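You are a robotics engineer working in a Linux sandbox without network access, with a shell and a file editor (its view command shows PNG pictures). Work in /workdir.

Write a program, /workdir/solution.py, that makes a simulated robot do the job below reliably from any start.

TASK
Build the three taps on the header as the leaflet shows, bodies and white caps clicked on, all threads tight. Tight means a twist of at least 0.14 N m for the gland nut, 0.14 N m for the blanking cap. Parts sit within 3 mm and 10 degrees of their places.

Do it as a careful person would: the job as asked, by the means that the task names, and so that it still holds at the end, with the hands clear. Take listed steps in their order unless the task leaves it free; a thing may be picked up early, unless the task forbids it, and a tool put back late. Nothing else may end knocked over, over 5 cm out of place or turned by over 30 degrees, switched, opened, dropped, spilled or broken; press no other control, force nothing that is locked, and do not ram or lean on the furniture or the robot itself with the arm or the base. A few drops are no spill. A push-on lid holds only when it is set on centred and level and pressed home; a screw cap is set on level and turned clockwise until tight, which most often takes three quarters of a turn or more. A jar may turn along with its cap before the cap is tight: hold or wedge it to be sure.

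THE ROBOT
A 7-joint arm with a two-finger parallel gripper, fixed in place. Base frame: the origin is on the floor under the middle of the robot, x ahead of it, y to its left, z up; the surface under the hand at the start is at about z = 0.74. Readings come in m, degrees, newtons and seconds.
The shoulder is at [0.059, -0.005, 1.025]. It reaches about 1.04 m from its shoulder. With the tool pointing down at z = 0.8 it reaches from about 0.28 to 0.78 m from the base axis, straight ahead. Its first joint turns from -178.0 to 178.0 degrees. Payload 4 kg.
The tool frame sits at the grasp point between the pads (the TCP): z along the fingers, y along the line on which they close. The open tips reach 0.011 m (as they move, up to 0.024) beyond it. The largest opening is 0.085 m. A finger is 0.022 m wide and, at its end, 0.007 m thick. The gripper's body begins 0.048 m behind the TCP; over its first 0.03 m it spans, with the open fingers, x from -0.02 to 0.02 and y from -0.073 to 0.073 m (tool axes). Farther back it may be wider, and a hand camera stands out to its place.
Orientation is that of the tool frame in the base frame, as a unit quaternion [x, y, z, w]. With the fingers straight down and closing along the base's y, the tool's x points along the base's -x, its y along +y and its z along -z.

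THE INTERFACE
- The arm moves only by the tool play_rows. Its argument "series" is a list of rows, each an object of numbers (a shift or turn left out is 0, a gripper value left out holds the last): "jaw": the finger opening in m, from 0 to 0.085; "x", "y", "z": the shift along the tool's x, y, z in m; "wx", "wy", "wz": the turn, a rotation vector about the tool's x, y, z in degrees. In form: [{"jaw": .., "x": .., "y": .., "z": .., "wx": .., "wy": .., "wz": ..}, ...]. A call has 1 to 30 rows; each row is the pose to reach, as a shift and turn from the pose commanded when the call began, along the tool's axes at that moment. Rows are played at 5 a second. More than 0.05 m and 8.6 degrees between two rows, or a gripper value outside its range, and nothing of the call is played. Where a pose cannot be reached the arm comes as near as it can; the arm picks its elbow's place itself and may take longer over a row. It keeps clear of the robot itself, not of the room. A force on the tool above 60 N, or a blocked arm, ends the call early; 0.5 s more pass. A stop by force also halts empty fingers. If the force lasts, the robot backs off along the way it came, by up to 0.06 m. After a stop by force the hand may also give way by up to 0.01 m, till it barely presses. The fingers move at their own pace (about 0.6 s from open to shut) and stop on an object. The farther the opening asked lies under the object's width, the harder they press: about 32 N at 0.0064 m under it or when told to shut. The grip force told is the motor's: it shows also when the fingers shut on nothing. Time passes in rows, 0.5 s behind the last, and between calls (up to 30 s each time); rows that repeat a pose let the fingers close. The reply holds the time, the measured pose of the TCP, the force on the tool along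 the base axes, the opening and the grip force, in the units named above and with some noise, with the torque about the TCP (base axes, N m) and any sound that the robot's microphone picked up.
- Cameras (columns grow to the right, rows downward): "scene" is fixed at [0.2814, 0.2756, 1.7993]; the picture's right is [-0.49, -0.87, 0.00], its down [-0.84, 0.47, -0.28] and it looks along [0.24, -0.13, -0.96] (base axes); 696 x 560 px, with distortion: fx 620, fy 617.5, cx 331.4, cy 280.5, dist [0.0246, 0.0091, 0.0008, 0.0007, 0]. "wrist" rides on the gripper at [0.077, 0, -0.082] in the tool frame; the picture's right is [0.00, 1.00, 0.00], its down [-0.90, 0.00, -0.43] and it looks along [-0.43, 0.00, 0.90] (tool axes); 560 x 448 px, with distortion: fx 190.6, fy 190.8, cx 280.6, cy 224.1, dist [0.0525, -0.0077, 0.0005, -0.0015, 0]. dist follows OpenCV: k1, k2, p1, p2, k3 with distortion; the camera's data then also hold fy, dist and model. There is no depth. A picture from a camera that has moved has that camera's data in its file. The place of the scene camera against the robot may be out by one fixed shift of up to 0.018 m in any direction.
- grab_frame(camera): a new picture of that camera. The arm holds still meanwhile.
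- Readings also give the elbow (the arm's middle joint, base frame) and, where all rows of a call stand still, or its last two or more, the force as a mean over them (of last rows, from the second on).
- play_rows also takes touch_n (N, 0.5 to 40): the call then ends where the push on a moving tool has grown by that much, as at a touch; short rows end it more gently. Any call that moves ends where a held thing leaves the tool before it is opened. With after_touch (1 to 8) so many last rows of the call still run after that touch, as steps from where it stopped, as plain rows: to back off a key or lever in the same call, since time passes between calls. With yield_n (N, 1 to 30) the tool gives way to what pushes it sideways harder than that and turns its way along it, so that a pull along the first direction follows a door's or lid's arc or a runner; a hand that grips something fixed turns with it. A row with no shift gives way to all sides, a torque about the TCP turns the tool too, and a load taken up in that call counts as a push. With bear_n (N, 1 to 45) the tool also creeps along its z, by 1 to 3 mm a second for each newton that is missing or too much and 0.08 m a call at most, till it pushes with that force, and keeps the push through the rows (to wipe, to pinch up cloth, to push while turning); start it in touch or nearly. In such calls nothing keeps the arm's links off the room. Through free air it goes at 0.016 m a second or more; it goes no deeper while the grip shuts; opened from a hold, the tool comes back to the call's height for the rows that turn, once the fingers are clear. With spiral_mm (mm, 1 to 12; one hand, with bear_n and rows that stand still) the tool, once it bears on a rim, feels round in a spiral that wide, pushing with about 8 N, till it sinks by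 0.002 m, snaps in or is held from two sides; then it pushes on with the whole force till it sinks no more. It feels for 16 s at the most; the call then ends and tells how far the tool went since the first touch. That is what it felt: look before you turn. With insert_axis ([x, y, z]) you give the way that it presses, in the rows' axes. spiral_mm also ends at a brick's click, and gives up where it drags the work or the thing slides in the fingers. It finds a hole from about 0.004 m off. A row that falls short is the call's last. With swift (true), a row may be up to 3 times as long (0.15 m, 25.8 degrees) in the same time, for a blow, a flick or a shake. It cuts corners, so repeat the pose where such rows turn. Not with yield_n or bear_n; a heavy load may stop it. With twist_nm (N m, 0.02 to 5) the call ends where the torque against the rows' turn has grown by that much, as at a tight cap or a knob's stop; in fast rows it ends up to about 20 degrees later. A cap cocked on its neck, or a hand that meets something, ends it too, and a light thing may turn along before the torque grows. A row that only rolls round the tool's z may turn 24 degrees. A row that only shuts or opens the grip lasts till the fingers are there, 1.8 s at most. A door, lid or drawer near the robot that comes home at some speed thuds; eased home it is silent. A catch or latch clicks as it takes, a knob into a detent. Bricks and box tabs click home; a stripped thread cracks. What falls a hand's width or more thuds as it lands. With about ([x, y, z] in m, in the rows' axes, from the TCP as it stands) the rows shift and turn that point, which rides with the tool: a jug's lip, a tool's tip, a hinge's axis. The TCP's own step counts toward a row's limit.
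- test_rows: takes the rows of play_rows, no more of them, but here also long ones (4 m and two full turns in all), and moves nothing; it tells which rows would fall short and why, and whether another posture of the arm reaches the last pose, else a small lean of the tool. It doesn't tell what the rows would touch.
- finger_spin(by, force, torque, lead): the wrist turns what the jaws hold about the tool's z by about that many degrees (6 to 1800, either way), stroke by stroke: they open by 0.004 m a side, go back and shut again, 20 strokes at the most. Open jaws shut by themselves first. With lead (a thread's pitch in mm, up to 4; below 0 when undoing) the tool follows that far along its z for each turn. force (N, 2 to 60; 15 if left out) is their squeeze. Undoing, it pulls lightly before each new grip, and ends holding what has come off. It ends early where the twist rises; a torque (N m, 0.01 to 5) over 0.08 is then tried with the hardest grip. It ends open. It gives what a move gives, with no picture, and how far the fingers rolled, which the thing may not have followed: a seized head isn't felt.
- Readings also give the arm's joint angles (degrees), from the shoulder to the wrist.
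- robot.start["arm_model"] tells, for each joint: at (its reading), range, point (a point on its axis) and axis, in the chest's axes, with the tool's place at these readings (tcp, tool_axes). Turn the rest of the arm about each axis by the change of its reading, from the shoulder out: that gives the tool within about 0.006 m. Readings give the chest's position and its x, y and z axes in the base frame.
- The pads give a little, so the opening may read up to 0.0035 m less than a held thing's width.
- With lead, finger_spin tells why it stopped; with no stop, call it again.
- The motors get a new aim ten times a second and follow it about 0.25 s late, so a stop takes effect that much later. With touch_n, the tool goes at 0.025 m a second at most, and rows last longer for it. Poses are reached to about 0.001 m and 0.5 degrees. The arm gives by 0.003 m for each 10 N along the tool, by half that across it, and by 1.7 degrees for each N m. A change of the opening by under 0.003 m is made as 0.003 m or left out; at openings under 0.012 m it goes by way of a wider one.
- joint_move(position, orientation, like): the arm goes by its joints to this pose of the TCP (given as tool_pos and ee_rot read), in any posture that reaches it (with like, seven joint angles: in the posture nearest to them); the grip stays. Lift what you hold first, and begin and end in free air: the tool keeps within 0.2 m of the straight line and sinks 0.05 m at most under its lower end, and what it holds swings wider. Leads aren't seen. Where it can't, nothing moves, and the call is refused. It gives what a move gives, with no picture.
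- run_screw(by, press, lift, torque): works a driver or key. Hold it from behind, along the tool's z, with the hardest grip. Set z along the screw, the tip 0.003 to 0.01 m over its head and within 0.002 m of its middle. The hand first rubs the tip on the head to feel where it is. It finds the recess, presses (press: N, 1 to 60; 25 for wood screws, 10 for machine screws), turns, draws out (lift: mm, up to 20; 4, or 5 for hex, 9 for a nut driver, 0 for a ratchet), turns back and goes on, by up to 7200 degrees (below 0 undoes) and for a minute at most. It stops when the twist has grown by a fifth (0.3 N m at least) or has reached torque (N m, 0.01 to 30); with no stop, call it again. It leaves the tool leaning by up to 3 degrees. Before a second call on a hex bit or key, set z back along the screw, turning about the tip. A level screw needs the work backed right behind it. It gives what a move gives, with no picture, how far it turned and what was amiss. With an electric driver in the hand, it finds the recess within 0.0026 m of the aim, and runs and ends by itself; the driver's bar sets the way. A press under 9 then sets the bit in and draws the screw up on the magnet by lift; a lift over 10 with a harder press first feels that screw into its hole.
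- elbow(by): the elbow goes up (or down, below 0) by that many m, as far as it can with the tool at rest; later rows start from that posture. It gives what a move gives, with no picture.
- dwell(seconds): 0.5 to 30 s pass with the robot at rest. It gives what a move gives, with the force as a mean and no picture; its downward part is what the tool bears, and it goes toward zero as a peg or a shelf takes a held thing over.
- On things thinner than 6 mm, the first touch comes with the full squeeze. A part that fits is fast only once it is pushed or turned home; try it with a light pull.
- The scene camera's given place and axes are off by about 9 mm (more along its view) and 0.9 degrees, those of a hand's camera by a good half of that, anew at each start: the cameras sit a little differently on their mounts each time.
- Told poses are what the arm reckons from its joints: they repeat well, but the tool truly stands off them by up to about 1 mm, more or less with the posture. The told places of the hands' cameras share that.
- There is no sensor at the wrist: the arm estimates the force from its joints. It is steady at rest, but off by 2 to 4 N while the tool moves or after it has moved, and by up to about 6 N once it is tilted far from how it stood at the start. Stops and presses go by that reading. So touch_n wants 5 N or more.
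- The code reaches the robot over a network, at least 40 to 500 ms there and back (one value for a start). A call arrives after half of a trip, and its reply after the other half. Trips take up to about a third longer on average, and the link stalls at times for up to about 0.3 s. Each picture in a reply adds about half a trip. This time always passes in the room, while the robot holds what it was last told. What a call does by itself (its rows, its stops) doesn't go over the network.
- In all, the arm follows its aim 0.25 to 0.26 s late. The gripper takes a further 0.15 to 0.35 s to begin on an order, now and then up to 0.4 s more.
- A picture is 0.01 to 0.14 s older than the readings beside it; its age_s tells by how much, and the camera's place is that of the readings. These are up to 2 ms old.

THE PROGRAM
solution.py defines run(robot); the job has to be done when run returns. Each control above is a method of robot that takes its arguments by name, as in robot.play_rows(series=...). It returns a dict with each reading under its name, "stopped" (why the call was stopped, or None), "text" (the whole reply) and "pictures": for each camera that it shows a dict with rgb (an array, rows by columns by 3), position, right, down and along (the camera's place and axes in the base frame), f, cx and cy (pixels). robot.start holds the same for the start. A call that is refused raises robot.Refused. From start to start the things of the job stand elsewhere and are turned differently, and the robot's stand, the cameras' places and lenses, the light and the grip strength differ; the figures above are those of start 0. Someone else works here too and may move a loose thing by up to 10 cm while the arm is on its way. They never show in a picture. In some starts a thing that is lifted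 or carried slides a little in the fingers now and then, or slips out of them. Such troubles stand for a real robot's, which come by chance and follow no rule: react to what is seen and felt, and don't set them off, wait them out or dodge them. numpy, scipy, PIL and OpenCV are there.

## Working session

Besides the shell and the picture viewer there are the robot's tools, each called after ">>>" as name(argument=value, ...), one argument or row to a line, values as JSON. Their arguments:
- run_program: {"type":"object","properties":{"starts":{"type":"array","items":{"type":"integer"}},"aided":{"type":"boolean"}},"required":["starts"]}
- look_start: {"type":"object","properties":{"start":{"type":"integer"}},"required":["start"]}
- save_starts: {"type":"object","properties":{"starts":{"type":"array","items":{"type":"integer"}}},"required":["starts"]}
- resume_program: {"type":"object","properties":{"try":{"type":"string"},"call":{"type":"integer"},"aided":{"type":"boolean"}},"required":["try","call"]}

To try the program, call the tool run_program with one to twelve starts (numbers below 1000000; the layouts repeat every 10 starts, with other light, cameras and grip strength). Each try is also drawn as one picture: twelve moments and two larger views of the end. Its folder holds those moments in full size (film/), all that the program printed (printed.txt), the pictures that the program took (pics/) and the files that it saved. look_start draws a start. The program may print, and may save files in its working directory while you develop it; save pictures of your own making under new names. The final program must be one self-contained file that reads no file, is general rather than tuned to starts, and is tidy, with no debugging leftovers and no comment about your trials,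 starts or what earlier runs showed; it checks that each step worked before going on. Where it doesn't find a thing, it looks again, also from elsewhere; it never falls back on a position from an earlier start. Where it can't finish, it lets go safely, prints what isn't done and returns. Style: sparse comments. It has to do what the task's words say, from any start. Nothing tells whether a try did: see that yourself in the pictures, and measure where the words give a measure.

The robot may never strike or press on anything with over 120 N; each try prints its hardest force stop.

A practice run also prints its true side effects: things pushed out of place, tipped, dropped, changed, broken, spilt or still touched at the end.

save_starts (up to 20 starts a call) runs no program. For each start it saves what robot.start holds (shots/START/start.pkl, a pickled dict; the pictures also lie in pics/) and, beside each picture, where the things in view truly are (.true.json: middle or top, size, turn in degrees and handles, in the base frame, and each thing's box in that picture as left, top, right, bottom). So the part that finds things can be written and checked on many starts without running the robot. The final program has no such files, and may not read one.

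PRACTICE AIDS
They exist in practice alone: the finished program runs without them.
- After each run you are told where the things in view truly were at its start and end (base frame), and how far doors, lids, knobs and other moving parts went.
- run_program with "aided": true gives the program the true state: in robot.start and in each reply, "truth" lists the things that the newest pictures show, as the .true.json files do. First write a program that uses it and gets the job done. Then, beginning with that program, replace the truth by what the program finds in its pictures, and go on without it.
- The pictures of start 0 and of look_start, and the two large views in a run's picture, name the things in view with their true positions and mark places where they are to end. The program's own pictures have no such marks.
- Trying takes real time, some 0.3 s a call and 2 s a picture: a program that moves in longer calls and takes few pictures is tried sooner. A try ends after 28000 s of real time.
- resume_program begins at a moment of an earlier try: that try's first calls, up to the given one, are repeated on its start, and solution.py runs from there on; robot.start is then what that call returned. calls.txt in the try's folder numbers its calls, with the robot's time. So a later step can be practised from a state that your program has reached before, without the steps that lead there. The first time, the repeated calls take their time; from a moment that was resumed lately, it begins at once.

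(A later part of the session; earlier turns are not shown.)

View /workdir/v/a.png

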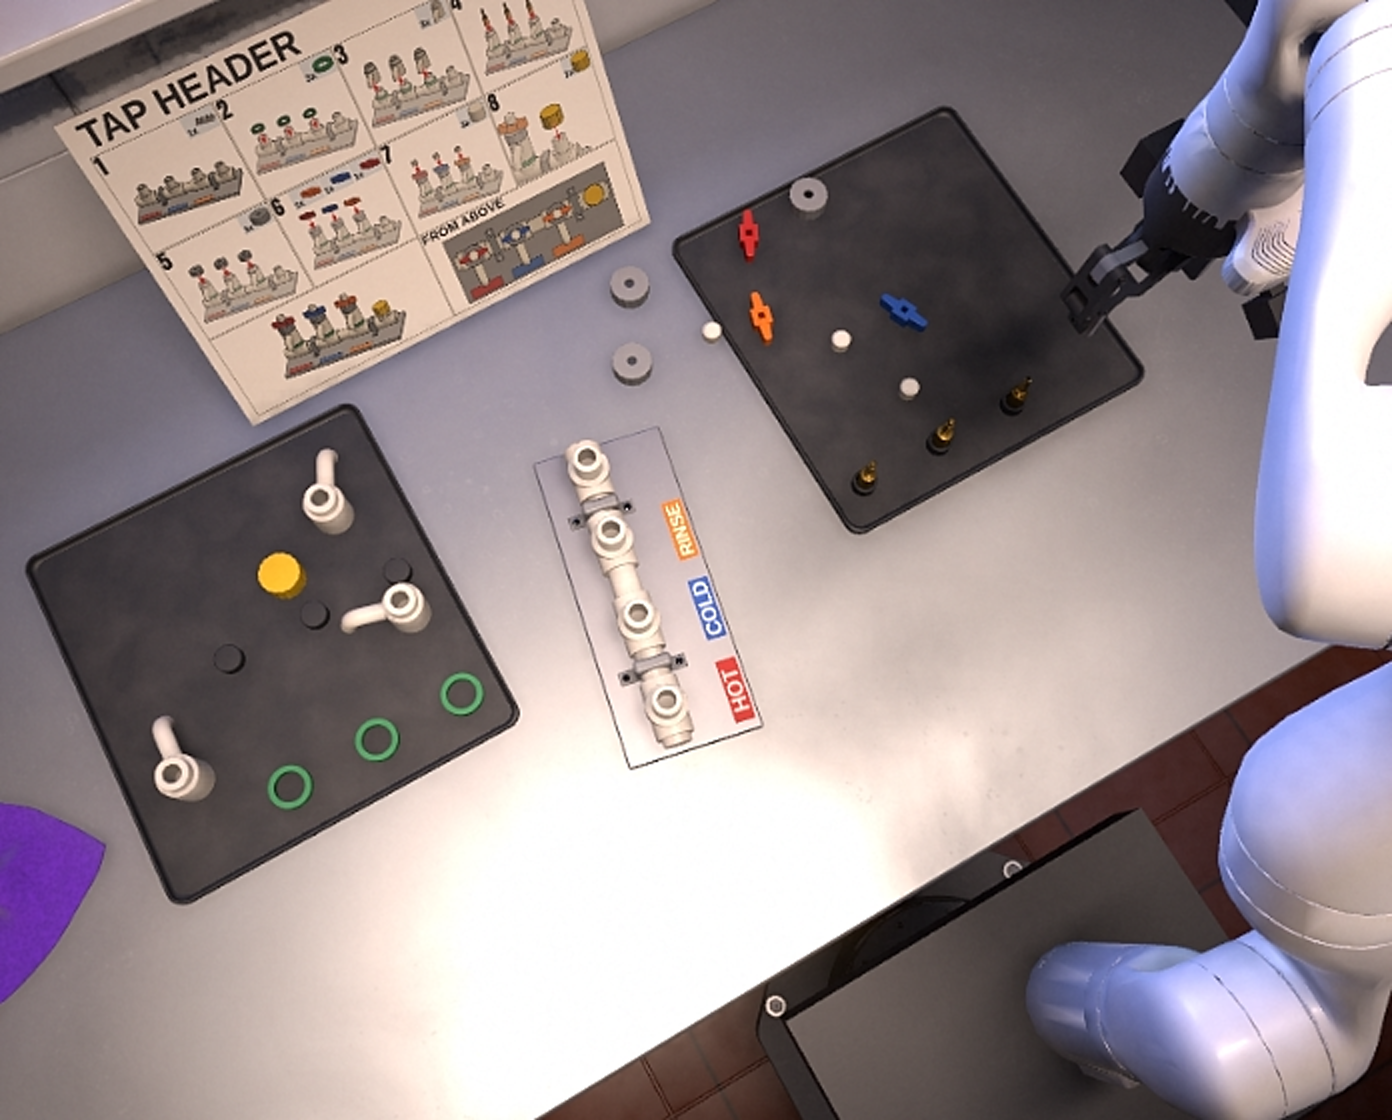

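View /workdir/v/b.png

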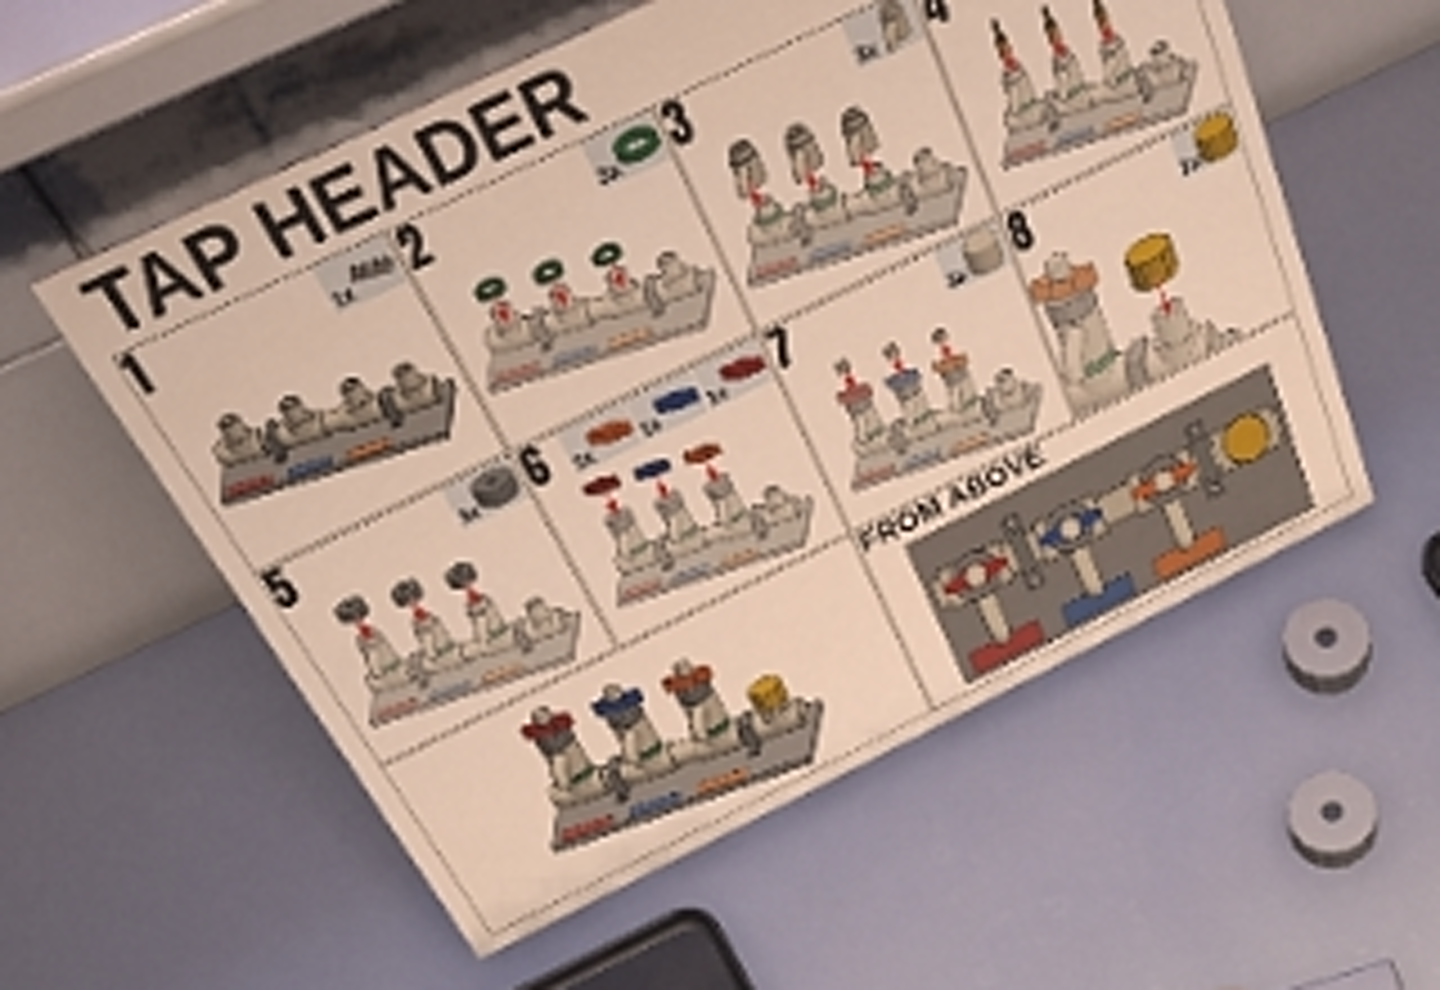

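View /workdir/v/c.png

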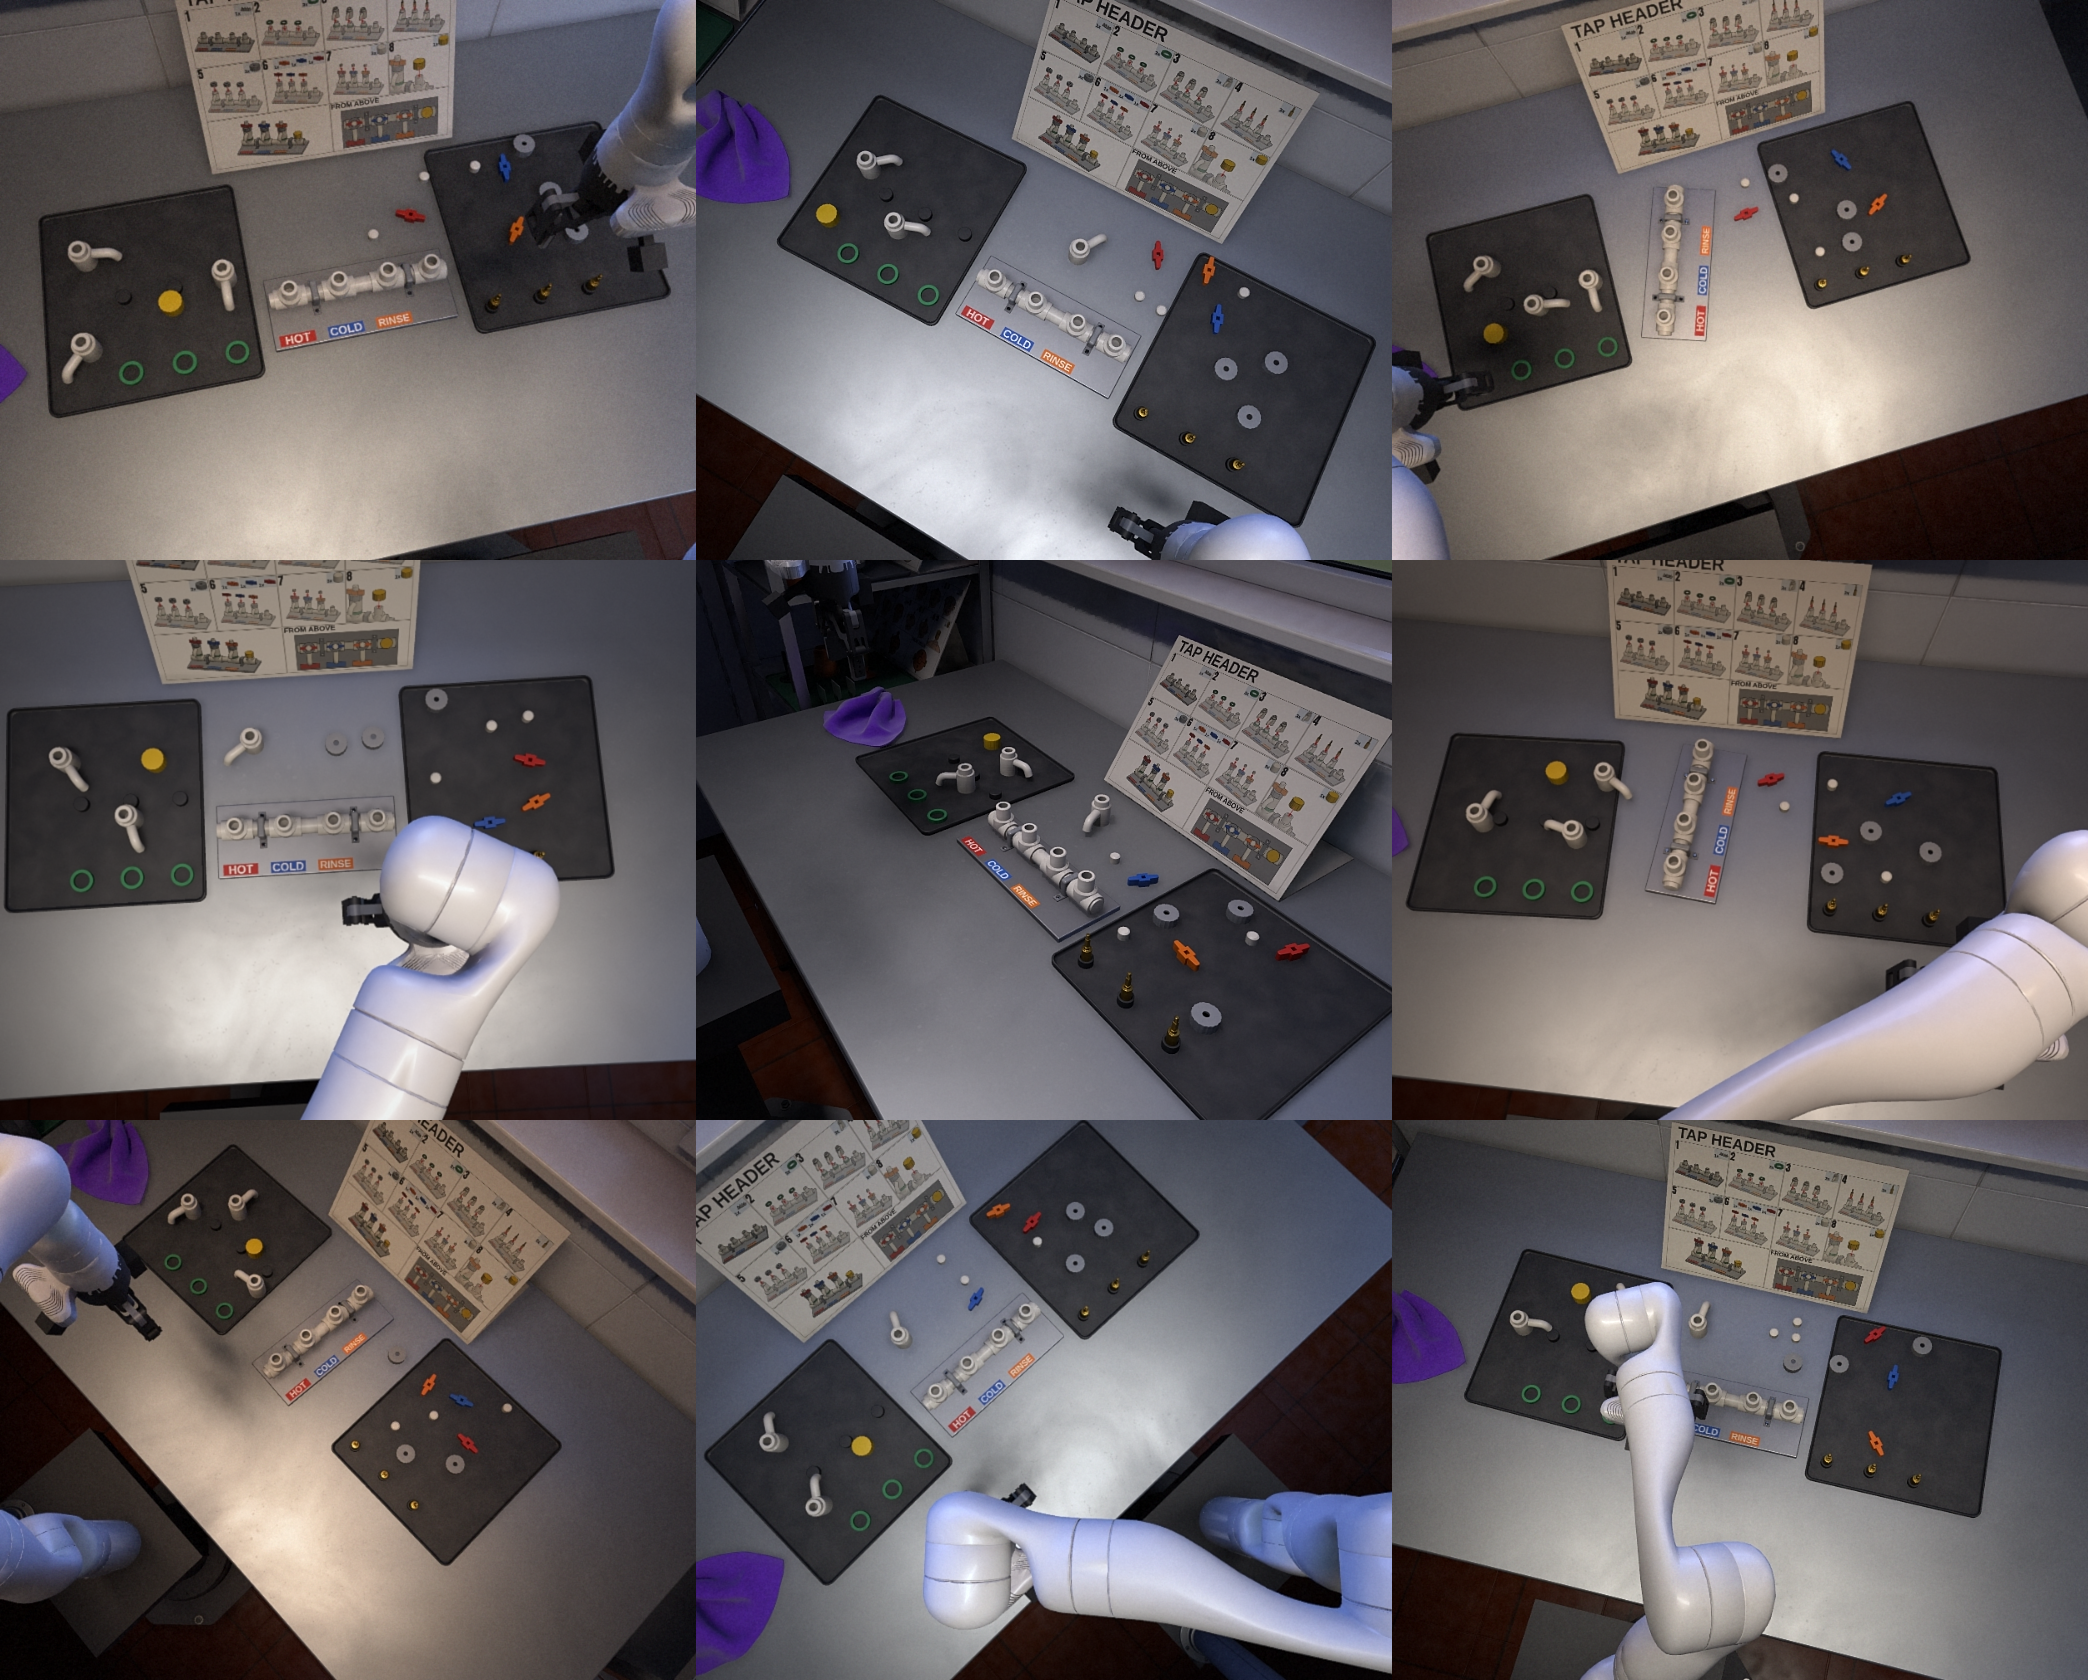

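```bash
cd /workdir; python3 -c "
import json,pickle,numpy as np
for i in range(12):
    d=pickle.load(open(f'shots/{i}/start.pkl','rb'))
    t=json.load(open(f'shots/{i}/pics/000_scene.true.json'))['things']
    s=d['pictures']['scene'];w=d['pictures']['wrist']
    print(i,d['tool_pos'],d['ee_rot'],d['joint angles'],d['chest position'],'scene',s['position'],s['f'],s['rgb'].shape,'wrist',np.round(w['position']-d['tool_pos'],4),w['along'],w['f'],w['cx'],w['cy'],w['dist'],w['rgb'].shape)
    if i in (1,2,3,5,10,11):
        for x in t: print('    ',x['name'],x['centre'],x['yaw'],x['foot_top_z'], x['size'] if i==1 else '')
    else:
        for x in t[:2]: print('    ',x['name'],x['centre'],x['yaw'],x['foot_top_z'])
"
```

```text
0 [0.4879, -0.2391, 1.0122] [0.0, 1.0, 0.0, 0.0] [-7.1, 28.6, 36.4, 79.5, -16.9, 77.3, -136.2] [0.0, 0.0, 1.0248] scene [0.2814 0.2756 1.7993] 620.0 (560, 696, 3) wrist [-0.0769 -0.001   0.0823] [ 0.4305  0.0031 -0.9027] 190.6 280.6 224.1 [ 0.0525 -0.0077  0.0005 -0.0015  0.    ] (448, 560, 3)
     tap header [0.529, 0.141, 0.775] -11.0 [0.74, 0.81]
     outlet seal [0.525, 0.482, 0.748] -90.0 [0.744, 0.752]
1 [0.4878, -0.0487, 1.0747] [0.0, 1.0, 0.0, 0.0] [17.5, 17.7, 34.0, 82.6, -9.8, 82.8, -163.5] [0.0, -0.0, 1.0246] scene [0.1958 0.3022 1.7726] 698.2 (560, 696, 3) wrist [-0.076   0.0016  0.0825] [ 4.320e-01 -1.000e-04 -9.019e-01] 190.6 280.6 224.1 [ 0.0525 -0.0077  0.0005 -0.0015  0.    ] (448, 560, 3)
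     tap header [0.575, 0.17, 0.775] -90.0 [0.74, 0.81] [0.29, 0.12, 0.07]
     outlet seal [0.525, 0.532, 0.748] -90.0 [0.744, 0.752] [0.034, 0.036, 0.008]
     tap spindle [0.52, -0.03, 0.772] -90.0 [0.744, 0.801] [0.014, 0.014, 0.057]
     red wing handle [0.701, 0.056, 0.747] 64.0 [0.74, 0.754] [0.05, 0.017, 0.014]
     outlet seal [0.525, 0.452, 0.748] -90.0 [0.744, 0.752] [0.034, 0.036, 0.008]
     tap spindle [0.52, -0.11, 0.772] -90.0 [0.744, 0.801] [0.014, 0.014, 0.057]
     blue wing handle [0.757, -0.122, 0.751] 173.0 [0.744, 0.758] [0.05, 0.017, 0.014]
     outlet seal [0.525, 0.372, 0.748] -90.0 [0.744, 0.752] [0.034, 0.036, 0.008]
     tap spindle [0.52, -0.19, 0.772] -90.0 [0.744, 0.801] [0.014, 0.014, 0.057]
     orange wing handle [0.639, -0.106, 0.751] 142.0 [0.744, 0.758] [0.05, 0.017, 0.014]
     tap body [0.557, 0.603, 0.769] -129.0 [0.744, 0.794] [0.035, 0.077, 0.05]
     gland nut [0.617, -0.2, 0.752] 177.0 [0.744, 0.76] [0.035, 0.037, 0.016]
     handle cap [0.769, 0.015, 0.747] 23.0 [0.74, 0.754] [0.017, 0.017, 0.014]
     tap body [0.722, 0.564, 0.769] -7.0 [0.744, 0.794] [0.035, 0.077, 0.05]
     gland nut [0.694, -0.181, 0.752] -142.0 [0.744, 0.76] [0.035, 0.037, 0.016]
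     handle cap [0.77, -0.074, 0.751] 62.0 [0.744, 0.758] [0.017, 0.017, 0.014]
2 [0.3552, -0.2919, 1.032] [0.0, 1.0, 0.0, 0.0] [-43.1, 15.6, 2.3, 90.7, -0.6, 73.7, -134.5] [0.0003, -0.0001, 1.0249] scene [ 0.3504 -0.1151  1.8103] 650.0 (560, 696, 3) wrist [-0.0775 -0.0019  0.0827] [ 4.306e-01  6.000e-04 -9.025e-01] 190.6 280.6 224.1 [ 0.0525 -0.0077  0.0005 -0.0015  0.    ] (448, 560, 3)
     tap header [0.575, -0.03, 0.775] -90.0 [0.74, 0.81] 
     outlet seal [0.517, 0.33, 0.748] -89.0 [0.744, 0.752] 
     tap spindle [0.52, -0.23, 0.772] -90.0 [0.744, 0.801] 
     red wing handle [0.776, -0.136, 0.747] -153.0 [0.74, 0.754] 
     outlet seal [0.519, 0.25, 0.748] -89.0 [0.744, 0.752] 
     tap spindle [0.52, -0.31, 0.772] -90.0 [0.744, 0.801] 
     blue wing handle [0.721, -0.271, 0.751] 19.0 [0.744, 0.758] 
     outlet seal [0.521, 0.17, 0.748] -89.0 [0.744, 0.752] 
     tap spindle [0.52, -0.39, 0.772] -90.0 [0.744, 0.801] 
     orange wing handle [0.791, -0.223, 0.751] 12.0 [0.744, 0.758] 
     tap body [0.685, 0.37, 0.769] 42.0 [0.744, 0.794] 
     gland nut [0.699, -0.383, 0.752] 76.0 [0.744, 0.76] 
     handle cap [0.785, -0.291, 0.751] -139.0 [0.744, 0.758] 
     tap body [0.604, 0.261, 0.769] 21.0 [0.744, 0.794] 
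     gland nut [0.65, -0.317, 0.752] -173.0 [0.744, 0.76] 
     handle cap [0.695, -0.141, 0.747] 158.0 [0.74, 0.754] 
3 [0.4881, 0.2406, 1.0455] [0.0, 1.0, 0.0, 0.001] [14.5, 27.5, -24.6, 73.2, 11.2, 81.6, 141.7] [-0.0001, -0.0, 1.0247] scene [ 0.3978 -0.1239  1.8267] 586.5 (560, 696, 3) wrist [-0.0775  0.0014  0.0822] [ 0.431   0.001  -0.9023] 190.6 280.6 224.1 [ 0.0525 -0.0077  0.0005 -0.0015  0.    ] (448, 560, 3)
     tap header [0.636, -0.09, 0.775] -20.0 [0.74, 0.81] 
     outlet seal [0.524, 0.238, 0.748] -91.0 [0.744, 0.752] 
     tap spindle [0.52, -0.33, 0.772] -90.0 [0.744, 0.801] 
     red wing handle [0.69, -0.237, 0.747] 98.0 [0.74, 0.754] 
     outlet seal [0.522, 0.158, 0.748] -91.0 [0.744, 0.752] 
     tap spindle [0.52, -0.41, 0.772] -90.0 [0.744, 0.801] 
     blue wing handle [0.74, -0.442, 0.751] 27.0 [0.744, 0.758] 
     outlet seal [0.52, 0.078, 0.748] -91.0 [0.744, 0.752] 
     tap spindle [0.52, -0.49, 0.772] -90.0 [0.744, 0.801] 
     orange wing handle [0.636, -0.48, 0.751] 123.0 [0.744, 0.758] 
     tap body [0.713, 0.268, 0.769] -148.0 [0.744, 0.794] 
     gland nut [0.747, -0.317, 0.752] -95.0 [0.744, 0.76] 
     handle cap [0.75, -0.253, 0.747] -102.0 [0.74, 0.754] 
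     tap body [0.625, 0.16, 0.769] -11.0 [0.744, 0.794] 
     gland nut [0.58, -0.41, 0.752] -90.0 [0.744, 0.76] 
     handle cap [0.58, -0.348, 0.751] -110.0 [0.744, 0.758] 
4 [0.4338, -0.1497, 1.097] [0.002, 1.0, 0.0, 0.0] [-1.3, 12.6, 26.9, 83.8, -5.7, 85.0, -152.0] [0.0, 0.0, 1.0247] scene [ 0.4128 -0.0563  1.8071] 667.0 (560, 696, 3) wrist [-0.0758 -0.0008  0.0823] [ 4.313e-01  5.000e-04 -9.022e-01] 190.6 280.6 224.1 [ 0.0525 -0.0077  0.0005 -0.0015  0.    ] (448, 560, 3)
     tap header [0.575, -0.03, 0.775] -90.0 [0.74, 0.81]
     outlet seal [0.525, 0.332, 0.748] -90.0 [0.744, 0.752]
5 [0.4291, 0.166, 1.0339] [-0.001, 1.0, 0.0, 0.0] [-3.4, 17.8, -36.8, 91.4, 11.0, 74.5, 145.0] [-0.0, -0.0, 1.025] scene [ 0.1176 -0.745   1.3965] 619.8 (560, 696, 3) wrist [-0.0756  0.      0.0825] [ 4.308e-01  2.000e-04 -9.025e-01] 190.6 280.6 224.1 [ 0.0525 -0.0077  0.0005 -0.0015  0.    ] (448, 560, 3)
     tap header [0.573, -0.132, 0.775] -90.0 [0.74, 0.81] 
     outlet seal [0.521, 0.251, 0.748] -91.0 [0.744, 0.752] 
     tap spindle [0.52, -0.33, 0.772] -90.0 [0.744, 0.801] 
     red wing handle [0.764, -0.484, 0.751] 162.0 [0.744, 0.758] 
     outlet seal [0.52, 0.171, 0.748] -91.0 [0.744, 0.752] 
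     tap spindle [0.52, -0.41, 0.772] -90.0 [0.744, 0.801] 
     blue wing handle [0.703, -0.251, 0.747] 153.0 [0.74, 0.754] 
     outlet seal [0.519, 0.091, 0.748] -91.0 [0.744, 0.752] 
     tap spindle [0.52, -0.49, 0.772] -90.0 [0.744, 0.801] 
     orange wing handle [0.638, -0.404, 0.751] 82.0 [0.744, 0.758] 
     tap body [0.722, 0.13, 0.769] 16.0 [0.744, 0.794] 
     gland nut [0.767, -0.39, 0.752] -173.0 [0.744, 0.76] 
     handle cap [0.704, -0.184, 0.747] -103.0 [0.74, 0.754] 
     tap body [0.596, 0.158, 0.769] -127.0 [0.744, 0.794] 
     gland nut [0.67, -0.334, 0.752] -1.0 [0.744, 0.76] 
     handle cap [0.74, -0.435, 0.751] -123.0 [0.744, 0.758] 
6 [0.3347, -0.3191, 1.0481] [0.001, 1.0, 0.0, 0.0] [-49.1, 15.9, 0.4, 87.4, -0.1, 76.7, -130.5] [-0.0, 0.0003, 1.0245] scene [ 0.1923 -0.0797  1.7471] 642.0 (560, 696, 3) wrist [-0.0768 -0.0013  0.0822] [ 0.4313 -0.0018 -0.9022] 190.6 280.6 224.1 [ 0.0525 -0.0077  0.0005 -0.0015  0.    ] (448, 560, 3)
     tap header [0.659, 0.003, 0.775] -5.0 [0.74, 0.81]
     outlet seal [0.496, 0.335, 0.748] -87.0 [0.744, 0.752]
7 [0.3835, 0.1696, 1.0618] [0.0, 1.0, 0.0, 0.0] [-6.7, 11.5, -41.5, 93.8, 7.7, 77.6, 144.1] [0.0002, -0.0, 1.0249] scene [ 0.3719 -0.2397  1.7859] 529.8 (560, 696, 3) wrist [-0.076   0.001   0.0823] [ 0.4315  0.0014 -0.9021] 190.6 280.6 224.1 [ 0.0525 -0.0077  0.0005 -0.0015  0.    ] (448, 560, 3)
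     tap header [0.628, 0.024, 0.775] -3.0 [0.74, 0.81]
     outlet seal [0.517, 0.375, 0.748] -88.0 [0.744, 0.752]
8 [0.3518, 0.2958, 1.0206] [-0.001, 1.0, -0.001, 0.0] [42.8, 16.3, -3.2, 92.0, 1.0, 71.8, 134.0] [-0.0001, -0.0, 1.0247] scene [0.3628 0.2059 1.8127] 562.5 (560, 696, 3) wrist [-0.0775  0.0002  0.0817] [ 4.288e-01  2.000e-04 -9.034e-01] 190.6 280.6 224.1 [ 0.0525 -0.0077  0.0005 -0.0015  0.    ] (448, 560, 3)
     tap header [0.575, 0.12, 0.775] -90.0 [0.74, 0.81]
     outlet seal [0.515, 0.488, 0.748] -87.0 [0.744, 0.752]
9 [0.4574, 0.0449, 1.0506] [-0.001, 1.0, 0.0, 0.0] [-37.1, 23.9, -63.4, 89.4, 21.6, 80.1, 152.0] [-0.0001, 0.0002, 1.0249] scene [ 0.1245 -0.1288  2.1154] 773.5 (560, 696, 3) wrist [-0.0762  0.0008  0.0825] [ 0.4301  0.0016 -0.9028] 190.6 280.6 224.1 [ 0.0525 -0.0077  0.0005 -0.0015  0.    ] (448, 560, 3)
     tap header [0.575, -0.03, 0.775] -90.0 [0.74, 0.81]
     outlet seal [0.521, 0.34, 0.748] -92.0 [0.744, 0.752]
10 [0.5284, -0.128, 0.9983] [-0.001, 1.0, 0.0, 0.001] [11.1, 29.9, 43.2, 82.5, -20.6, 75.6, -146.5] [-0.0, -0.0001, 1.025] scene [0.3627 0.3309 1.812 ] 595.9 (560, 696, 3) wrist [-0.0772 -0.0018  0.0823] [ 0.4297  0.0016 -0.903 ] 190.6 280.6 224.1 [ 0.0525 -0.0077  0.0005 -0.0015  0.    ] (448, 560, 3)
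     tap header [0.529, 0.141, 0.775] -11.0 [0.74, 0.81] 
     outlet seal [0.525, 0.482, 0.748] -90.0 [0.744, 0.752] 
     tap spindle [0.52, -0.08, 0.772] -90.0 [0.744, 0.801] 
     red wing handle [0.787, -0.116, 0.751] 153.0 [0.744, 0.758] 
     outlet seal [0.525, 0.402, 0.748] -90.0 [0.744, 0.752] 
     tap spindle [0.52, -0.16, 0.772] -90.0 [0.744, 0.801] 
     blue wing handle [0.646, -0.201, 0.751] 22.0 [0.744, 0.758] 
     outlet seal [0.525, 0.322, 0.748] -90.0 [0.744, 0.752] 
     tap spindle [0.52, -0.24, 0.772] -90.0 [0.744, 0.801] 
     orange wing handle [0.706, -0.082, 0.751] 165.0 [0.744, 0.758] 
     tap body [0.746, 0.341, 0.769] 66.0 [0.744, 0.794] 
     gland nut [0.796, 0.008, 0.748] -120.0 [0.74, 0.756] 
     handle cap [0.65, -0.135, 0.751] -168.0 [0.744, 0.758] 
     tap body [0.592, 0.551, 0.769] 89.0 [0.744, 0.794] 
     gland nut [0.794, -0.186, 0.752] 148.0 [0.744, 0.76] 
     handle cap [0.718, -0.036, 0.747] 170.0 [0.74, 0.754] 
11 [0.4685, 0.0703, 1.0334] [-0.001, 1.0, 0.0, 0.0] [-31.9, 27.4, -63.5, 89.2, 24.8, 78.9, 146.2] [-0.0, -0.0002, 1.0249] scene [0.3985 0.0534 1.8235] 524.0 (560, 696, 3) wrist [-0.0781  0.0006  0.0824] [ 4.292e-01  6.000e-04 -9.032e-01] 190.6 280.6 224.1 [ 0.0525 -0.0077  0.0005 -0.0015  0.    ] (448, 560, 3)
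     tap header [0.575, 0.17, 0.775] -90.0 [0.74, 0.81] 
     outlet seal [0.525, 0.532, 0.748] -90.0 [0.744, 0.752] 
     tap spindle [0.52, -0.03, 0.772] -90.0 [0.744, 0.801] 
     red wing handle [0.701, 0.056, 0.747] 64.0 [0.74, 0.754] 
     outlet seal [0.525, 0.452, 0.748] -90.0 [0.744, 0.752] 
     tap spindle [0.52, -0.11, 0.772] -90.0 [0.744, 0.801] 
     blue wing handle [0.757, -0.122, 0.751] 173.0 [0.744, 0.758] 
     outlet seal [0.525, 0.372, 0.748] -90.0 [0.744, 0.752] 
     tap spindle [0.52, -0.19, 0.772] -90.0 [0.744, 0.801] 
     orange wing handle [0.639, -0.106, 0.751] 142.0 [0.744, 0.758] 
     tap body [0.557, 0.603, 0.769] -129.0 [0.744, 0.794] 
     gland nut [0.617, -0.2, 0.752] 177.0 [0.744, 0.76] 
     handle cap [0.769, 0.015, 0.747] 23.0 [0.74, 0.754] 
     tap body [0.722, 0.564, 0.769] -7.0 [0.744, 0.794] 
     gland nut [0.694, -0.181, 0.752] -142.0 [0.744, 0.76] 
     handle cap [0.77, -0.074, 0.751] 62.0 [0.744, 0.758] 
```

>>> look_start(
  start=5,
)

```text
clock: 0.0
tool_pos: [0.4291, 0.166, 1.0339]
ee_rot: [-0.001, 1.0, 0.0, 0.0]
contact_force: [0.0, 0.0, 0.0]
moment: [0.0, 0.0, 0.0]
opening: 0.0852
grasp_force: 0.1
joint angles: [-3.4, 17.8, -36.8, 91.4, 11.0, 74.5, 145.0]
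elbow: [0.1849, -0.0141, 1.4271]
chest position: [-0.0, -0.0, 1.025]
chest axes: [[1.0, 0.0004, 0.0], [-0.0004, 1.0, 0.0], [0.0, 0.0, 1.0]]
pictures: runs/002_start5/pics/000_scene.png, runs/002_start5/pics/000_wrist.png
```

```bash
cd /workdir; python3 -c "
import cv2,numpy as np, scipy
im=cv2.imread('shots/5/pics/000_scene.png')
im=(255*(im/255.)**0.7).astype(np.uint8)
cv2.imwrite('v/a.png',cv2.resize(im[130:520,180:696],None,fx=3,fy=3,interpolation=cv2.INTER_CUBIC))
ims=[cv2.imread(f'shots/{i}/pics/000_scene.png') for i in range(10,19)]
cv2.imwrite('v/c.png',cv2.resize(np.vstack([np.hstack(ims[i*3:i*3+3]) for i in range(3)]),None,fx=.75,fy=.75,interpolation=cv2.INTER_AREA))
"
```

```text
(no output)
```

View /workdir/v/a.png

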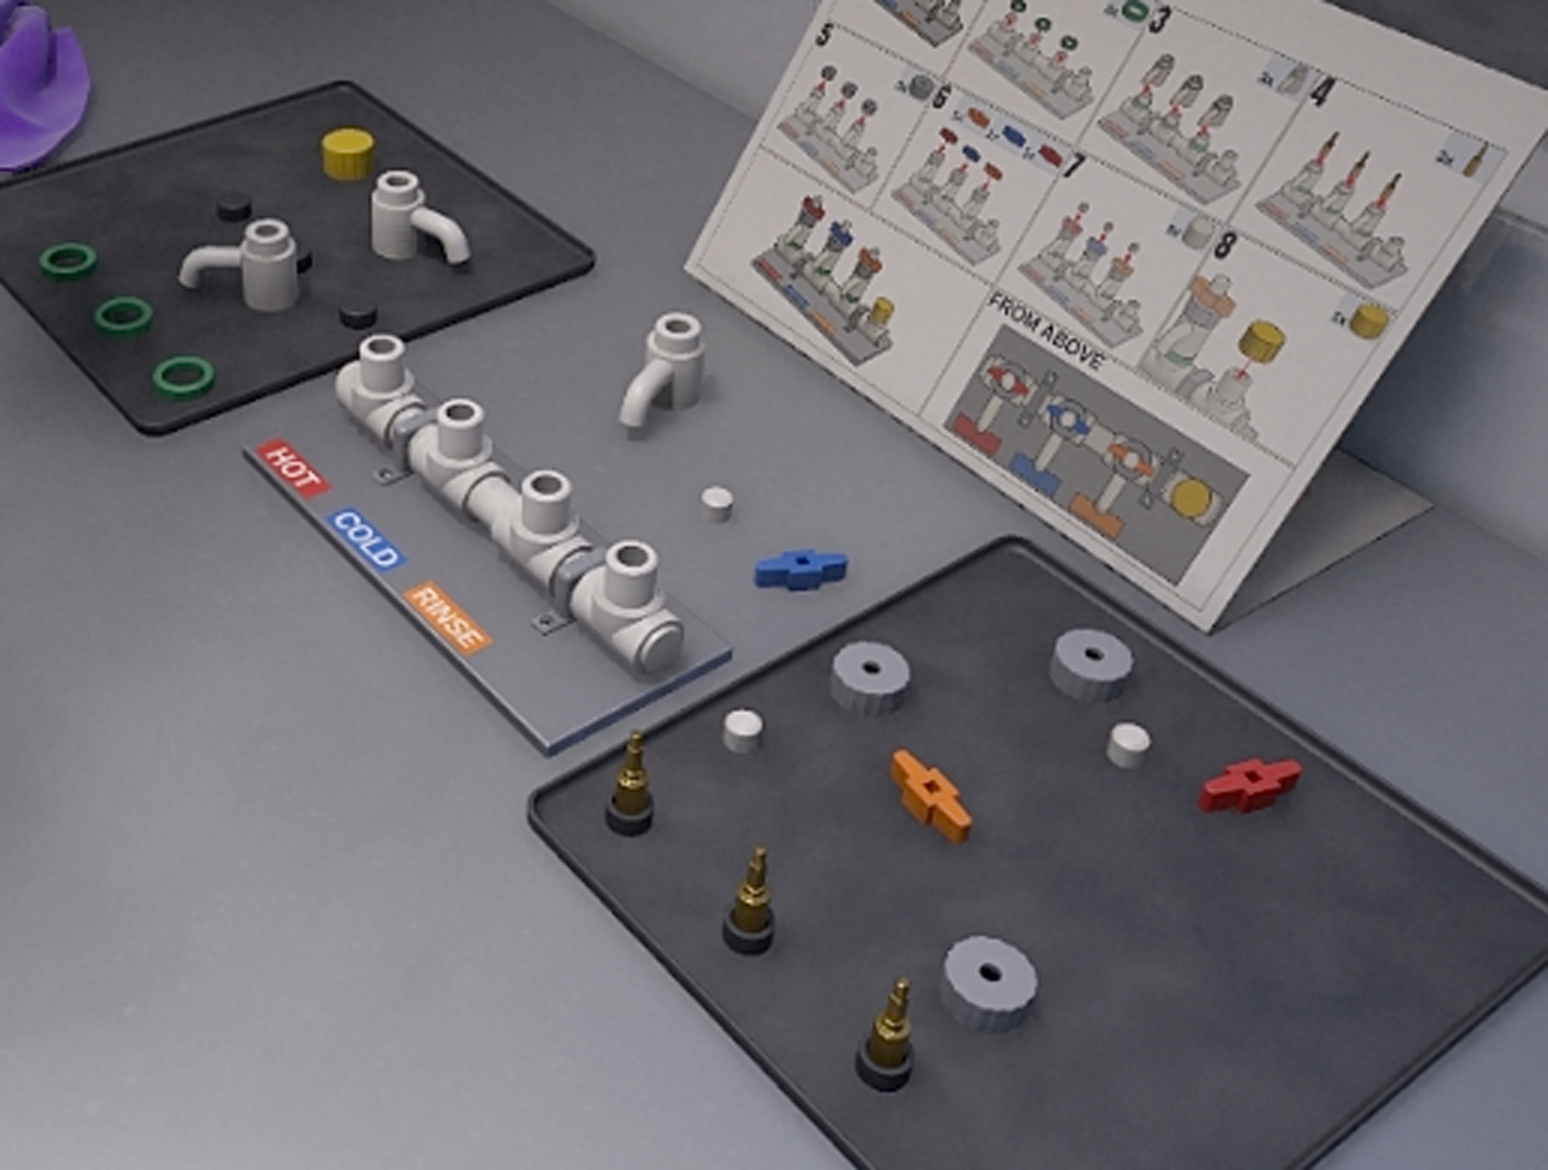

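View /workdir/v/c.png

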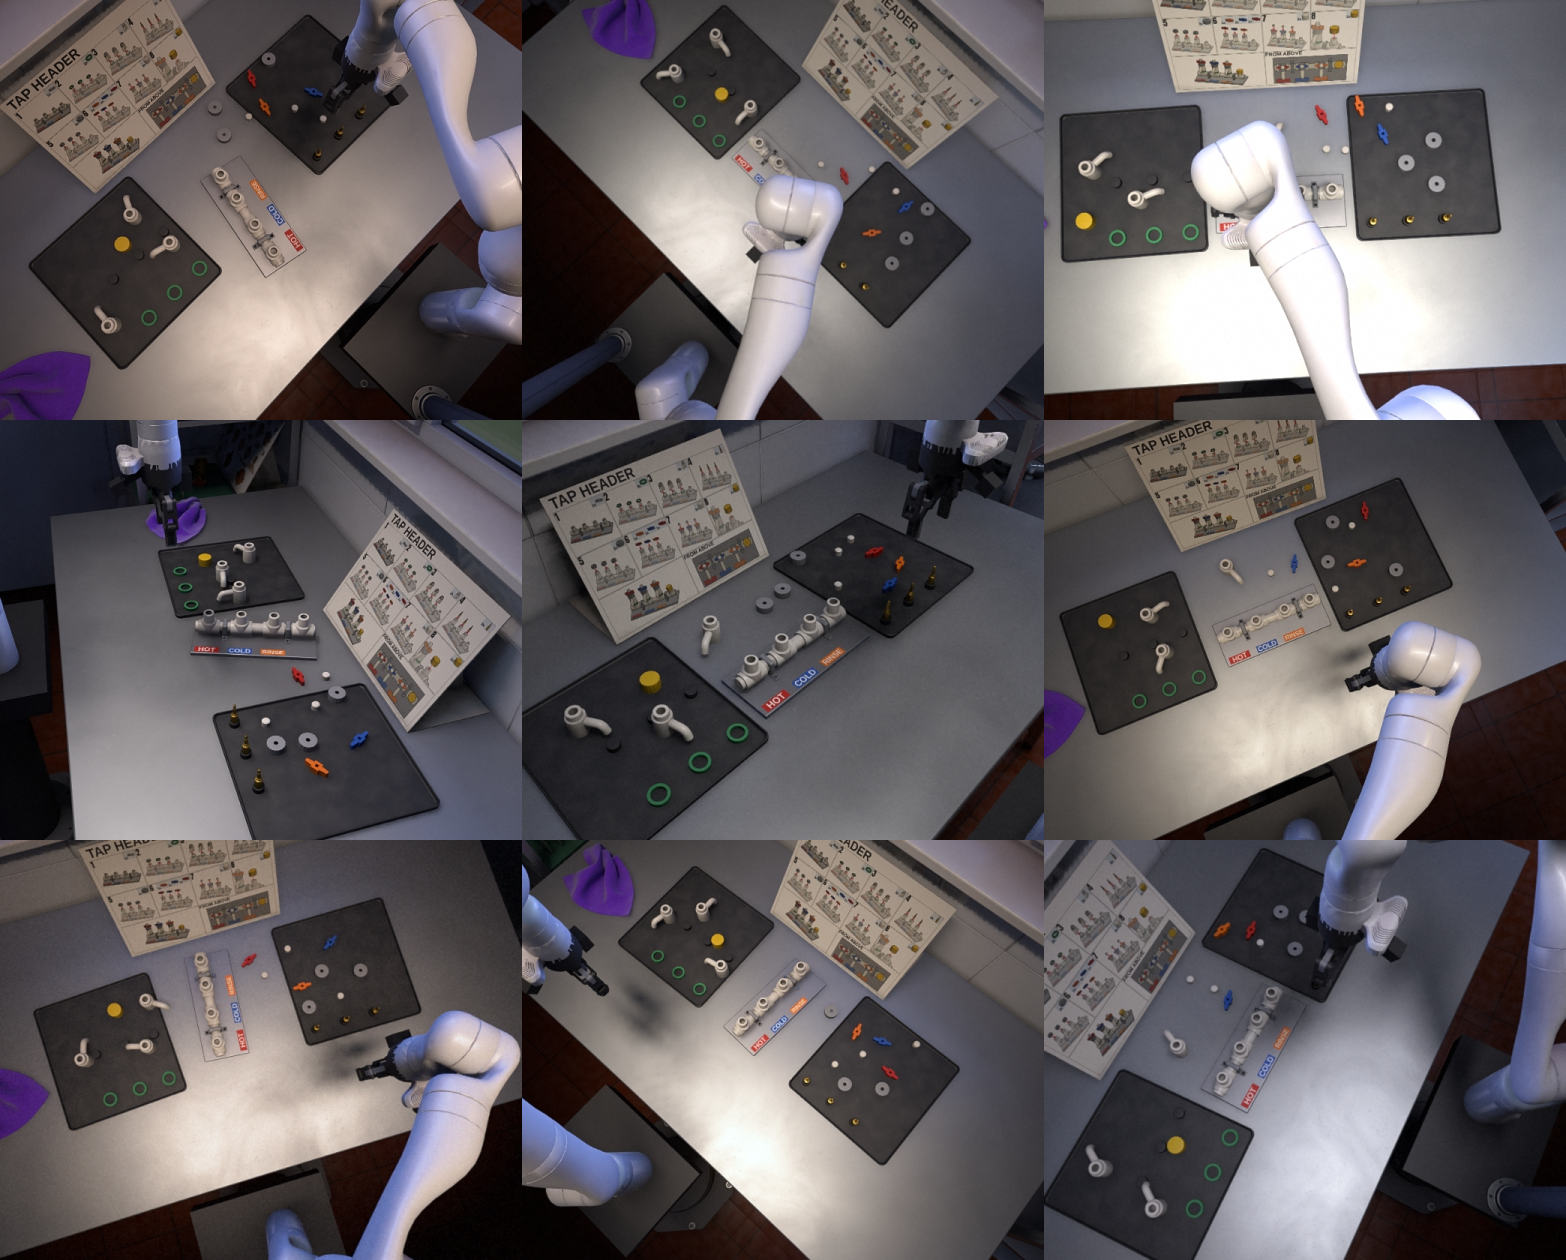

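```bash
cd /workdir; mkdir -p dev; cat > dev/base0.py <<'EOF'
import numpy as np, cv2, pickle, time
from scipy.spatial.transform import Rotation as Rot

def down(psi, tilt=0.0, side=0.0):
    """Tool pointing down with its x (camera side) at heading psi."""
    return (Rot.from_euler('z', psi, degrees=True) * Rot.from_euler('x', 180, degrees=True) * Rot.from_euler('yx', [tilt, side], degrees=True)).as_matrix()

class Arm:
    def __init__(s, robot):
        s.r = robot; s.log = []; s.take(robot.start); s.verbose = False
    def take(s, o):
        s.o = o
        s.p = np.array(o['tool_pos'], float); s.R = Rot.from_quat(o['ee_rot']).as_matrix()
        return o
    def psi(s):
        h = np.degrees(np.arctan2(s.R[1, 0], s.R[0, 0]))
        az = np.degrees(np.arctan2(s.p[1], s.p[0]))
        g = az - s.o['joint angles'][6]
        return h + 360 * np.round((g - h) / 360)
    def rows(s, poses, jaw=None):
        out = []
        for p, R in poses:
            d = s.R.T @ (p - s.p); w = Rot.from_matrix(s.R.T @ R).as_rotvec(degrees=True)
            row = dict(x=d[0], y=d[1], z=d[2], wx=w[0], wy=w[1], wz=w[2])
            if jaw is not None: row['jaw'] = jaw
            out.append({k: float(v) for k, v in row.items()})
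        return out
    def play(s, rows, **kw):
        o = s.take(s.r.play_rows(series=rows, **kw))
        if s.verbose or o['stopped']: print('PLAY', len(rows), kw, s.brief())
        return o
    def brief(s):
        o = s.o
        extra = [l for l in o['text'].split('\n') if l.split(':')[0] not in ('clock','tool_pos','ee_rot','contact_force','moment','opening','grasp_force','joint angles','elbow','chest position','chest axes')]
        return f"t={o['clock']} p={o['tool_pos']} q={o['ee_rot']} F={o['contact_force']} M={o['moment']} op={o['opening']} gf={o['grasp_force']} J={o['joint angles']} stop={o['stopped']} {extra}"
    def go(s, p, psi, tilt=0., side=0., jaw=None, step=0.04, **kw):
        p = np.array(p, float); p0 = s.p.copy(); psi0 = s.psi()
        w0 = Rot.from_matrix(down(psi0).T @ s.R).as_rotvec(); w1 = Rot.from_matrix(down(psi).T @ down(psi, tilt, side)).as_rotvec()
        ang = abs(psi - psi0) + np.degrees(np.linalg.norm(w1 - w0))
        n = int(max(1, np.ceil(np.linalg.norm(p - p0) / step), np.ceil(ang / 8.)))
        poses = [(p0 + (p - p0) * t, down(psi0 + (psi - psi0) * t) @ Rot.from_rotvec(w0 + (w1 - w0) * t).as_matrix()) for t in np.arange(1, n + 1) / n]
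        for i in range(0, n, 20):
            o = s.play(s.rows(poses[i:i + 20], jaw), **kw)
            if o['stopped']: break
        return o
    def jaw(s, w):
        return s.play([{'jaw': float(w)}])
    def look(s, tag='', cam='wrist'):
        o = s.r.grab_frame(camera=cam)
        if 'tool_pos' in o: s.take(o)
        pic = dict(o['pictures'][cam]); pic.update(tag=tag, p=s.p.copy(), R=s.R.copy(), opening=s.o['opening'], truth=o.get('truth'), J=s.o['joint angles'], cam=cam)
        s.log.append(pic)
        return pic
    def save(s):
        pickle.dump(s.log, open('log.pkl', 'wb'))
EOF
cat > dev/e1.py <<'EOF'
def aim(a, tgt, psi, tilt, dist, tag, vang=0., side=0.):
    R = down(psi, tilt, side)
    th = np.radians(25.5 + vang)
    d = R @ np.array([-np.sin(th), 0, np.cos(th)])
    p = np.array(tgt) - d * dist - R @ np.array([0.077, 0, -0.082])
    a.go(p, psi, tilt, side)
    print(tag, 'want', np.round(p, 4), psi, 'got', a.p, round(a.psi(), 2), np.round(Rot.from_matrix(R.T @ a.R).as_rotvec(degrees=True), 2), a.o['joint angles'], a.o['contact_force'])
    a.look(tag)

def run(robot):
    a = Arm(robot)
    T = robot.start.get('truth'); print(T); print(dir(robot))
    t0 = time.time()
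    o = robot.grab_frame(camera='wrist'); print(o.keys(), o['text'], time.time() - t0)
    t0 = time.time()
    o = a.play([{'z': 0.01}]); print(o.keys(), o['text'], o['pictures'].keys(), time.time() - t0)
    try:
        H = np.array([0.59, 0.17, 0.80])
        a.go([0.55, 0.0, 1.05], 90)
        for psi in (150, 90, 0, -90, -140):
            aim(a, H, psi, 0, 0.2, 'header')
        aim(a, H, -90, 0, 0.14, 'header', -25)
        aim(a, H, 0, 0, 0.14, 'header', -25)
        aim(a, H, 0, 25, 0.15, 'header')
        aim(a, H, 0, -30, 0.17, 'header', -10)
        a.go([0.55, 0.2, 1.0], -140)
        aim(a, H, -150, -35, 0.17, 'header', -10)
        for y in (0.26, 0.17, 0.08):
            for x, z in ((0.89, 0.81), (0.96, 0.91)):
                aim(a, [x, y, z], -160, -35, 0.2, 'leaf', -8)
        a.go([0.55, 0.2, 1.0], -140)
        a.look('scene', 'scene')
    finally:
        a.save()
EOF
cat dev/base0.py dev/e1.py > solution.py
python3 - <<'EOF'
import pickle,numpy as np,cv2
# leaflet corners from two scene views of layout 5
def ray(s,uv):
    K=np.array([[s['f'],0,s['cx']],[0,s['fy'],s['cy']],[0,0,1]])
    n=cv2.undistortPoints(np.array([[uv]],float),K,s['dist'])[0,0]
    return s['position'], s['right']*n[0]+s['down']*n[1]+s['along']
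s=pickle.load(open('shots/5/start.pkl','rb'))['pictures']['scene']
for uv in [(180+685/3,130+270/3),(180+1210/3,130+632/3+0),(1278-696,900-560),(1105-696,780-560)]:
    o,d=ray(s,uv); print(o+d*(0.74-o[2])/d[2])
o,d=ray(s,(1178-696,636-560)); print(o+d*(0.08-o[1])/d[1])
s=pickle.load(open('shots/1/start.pkl','rb'))['pictures']['scene']
for uv in [(212,173),(452,137)]:
    o,d=ray(s,uv); print(o+d*(0.74-o[2])/d[2])
EOF
```

```text
[0.87248464 0.02675504 0.74      ]
[ 0.85173743 -0.39985156  0.74      ]
[ 0.85137313 -0.39771432  0.74      ]
[0.87356604 0.02596404 0.74      ]
[1.09275767 0.08       0.97151612]
[0.83902417 0.37574498 0.74      ]
[ 0.82555573 -0.04261047  0.74      ]
```

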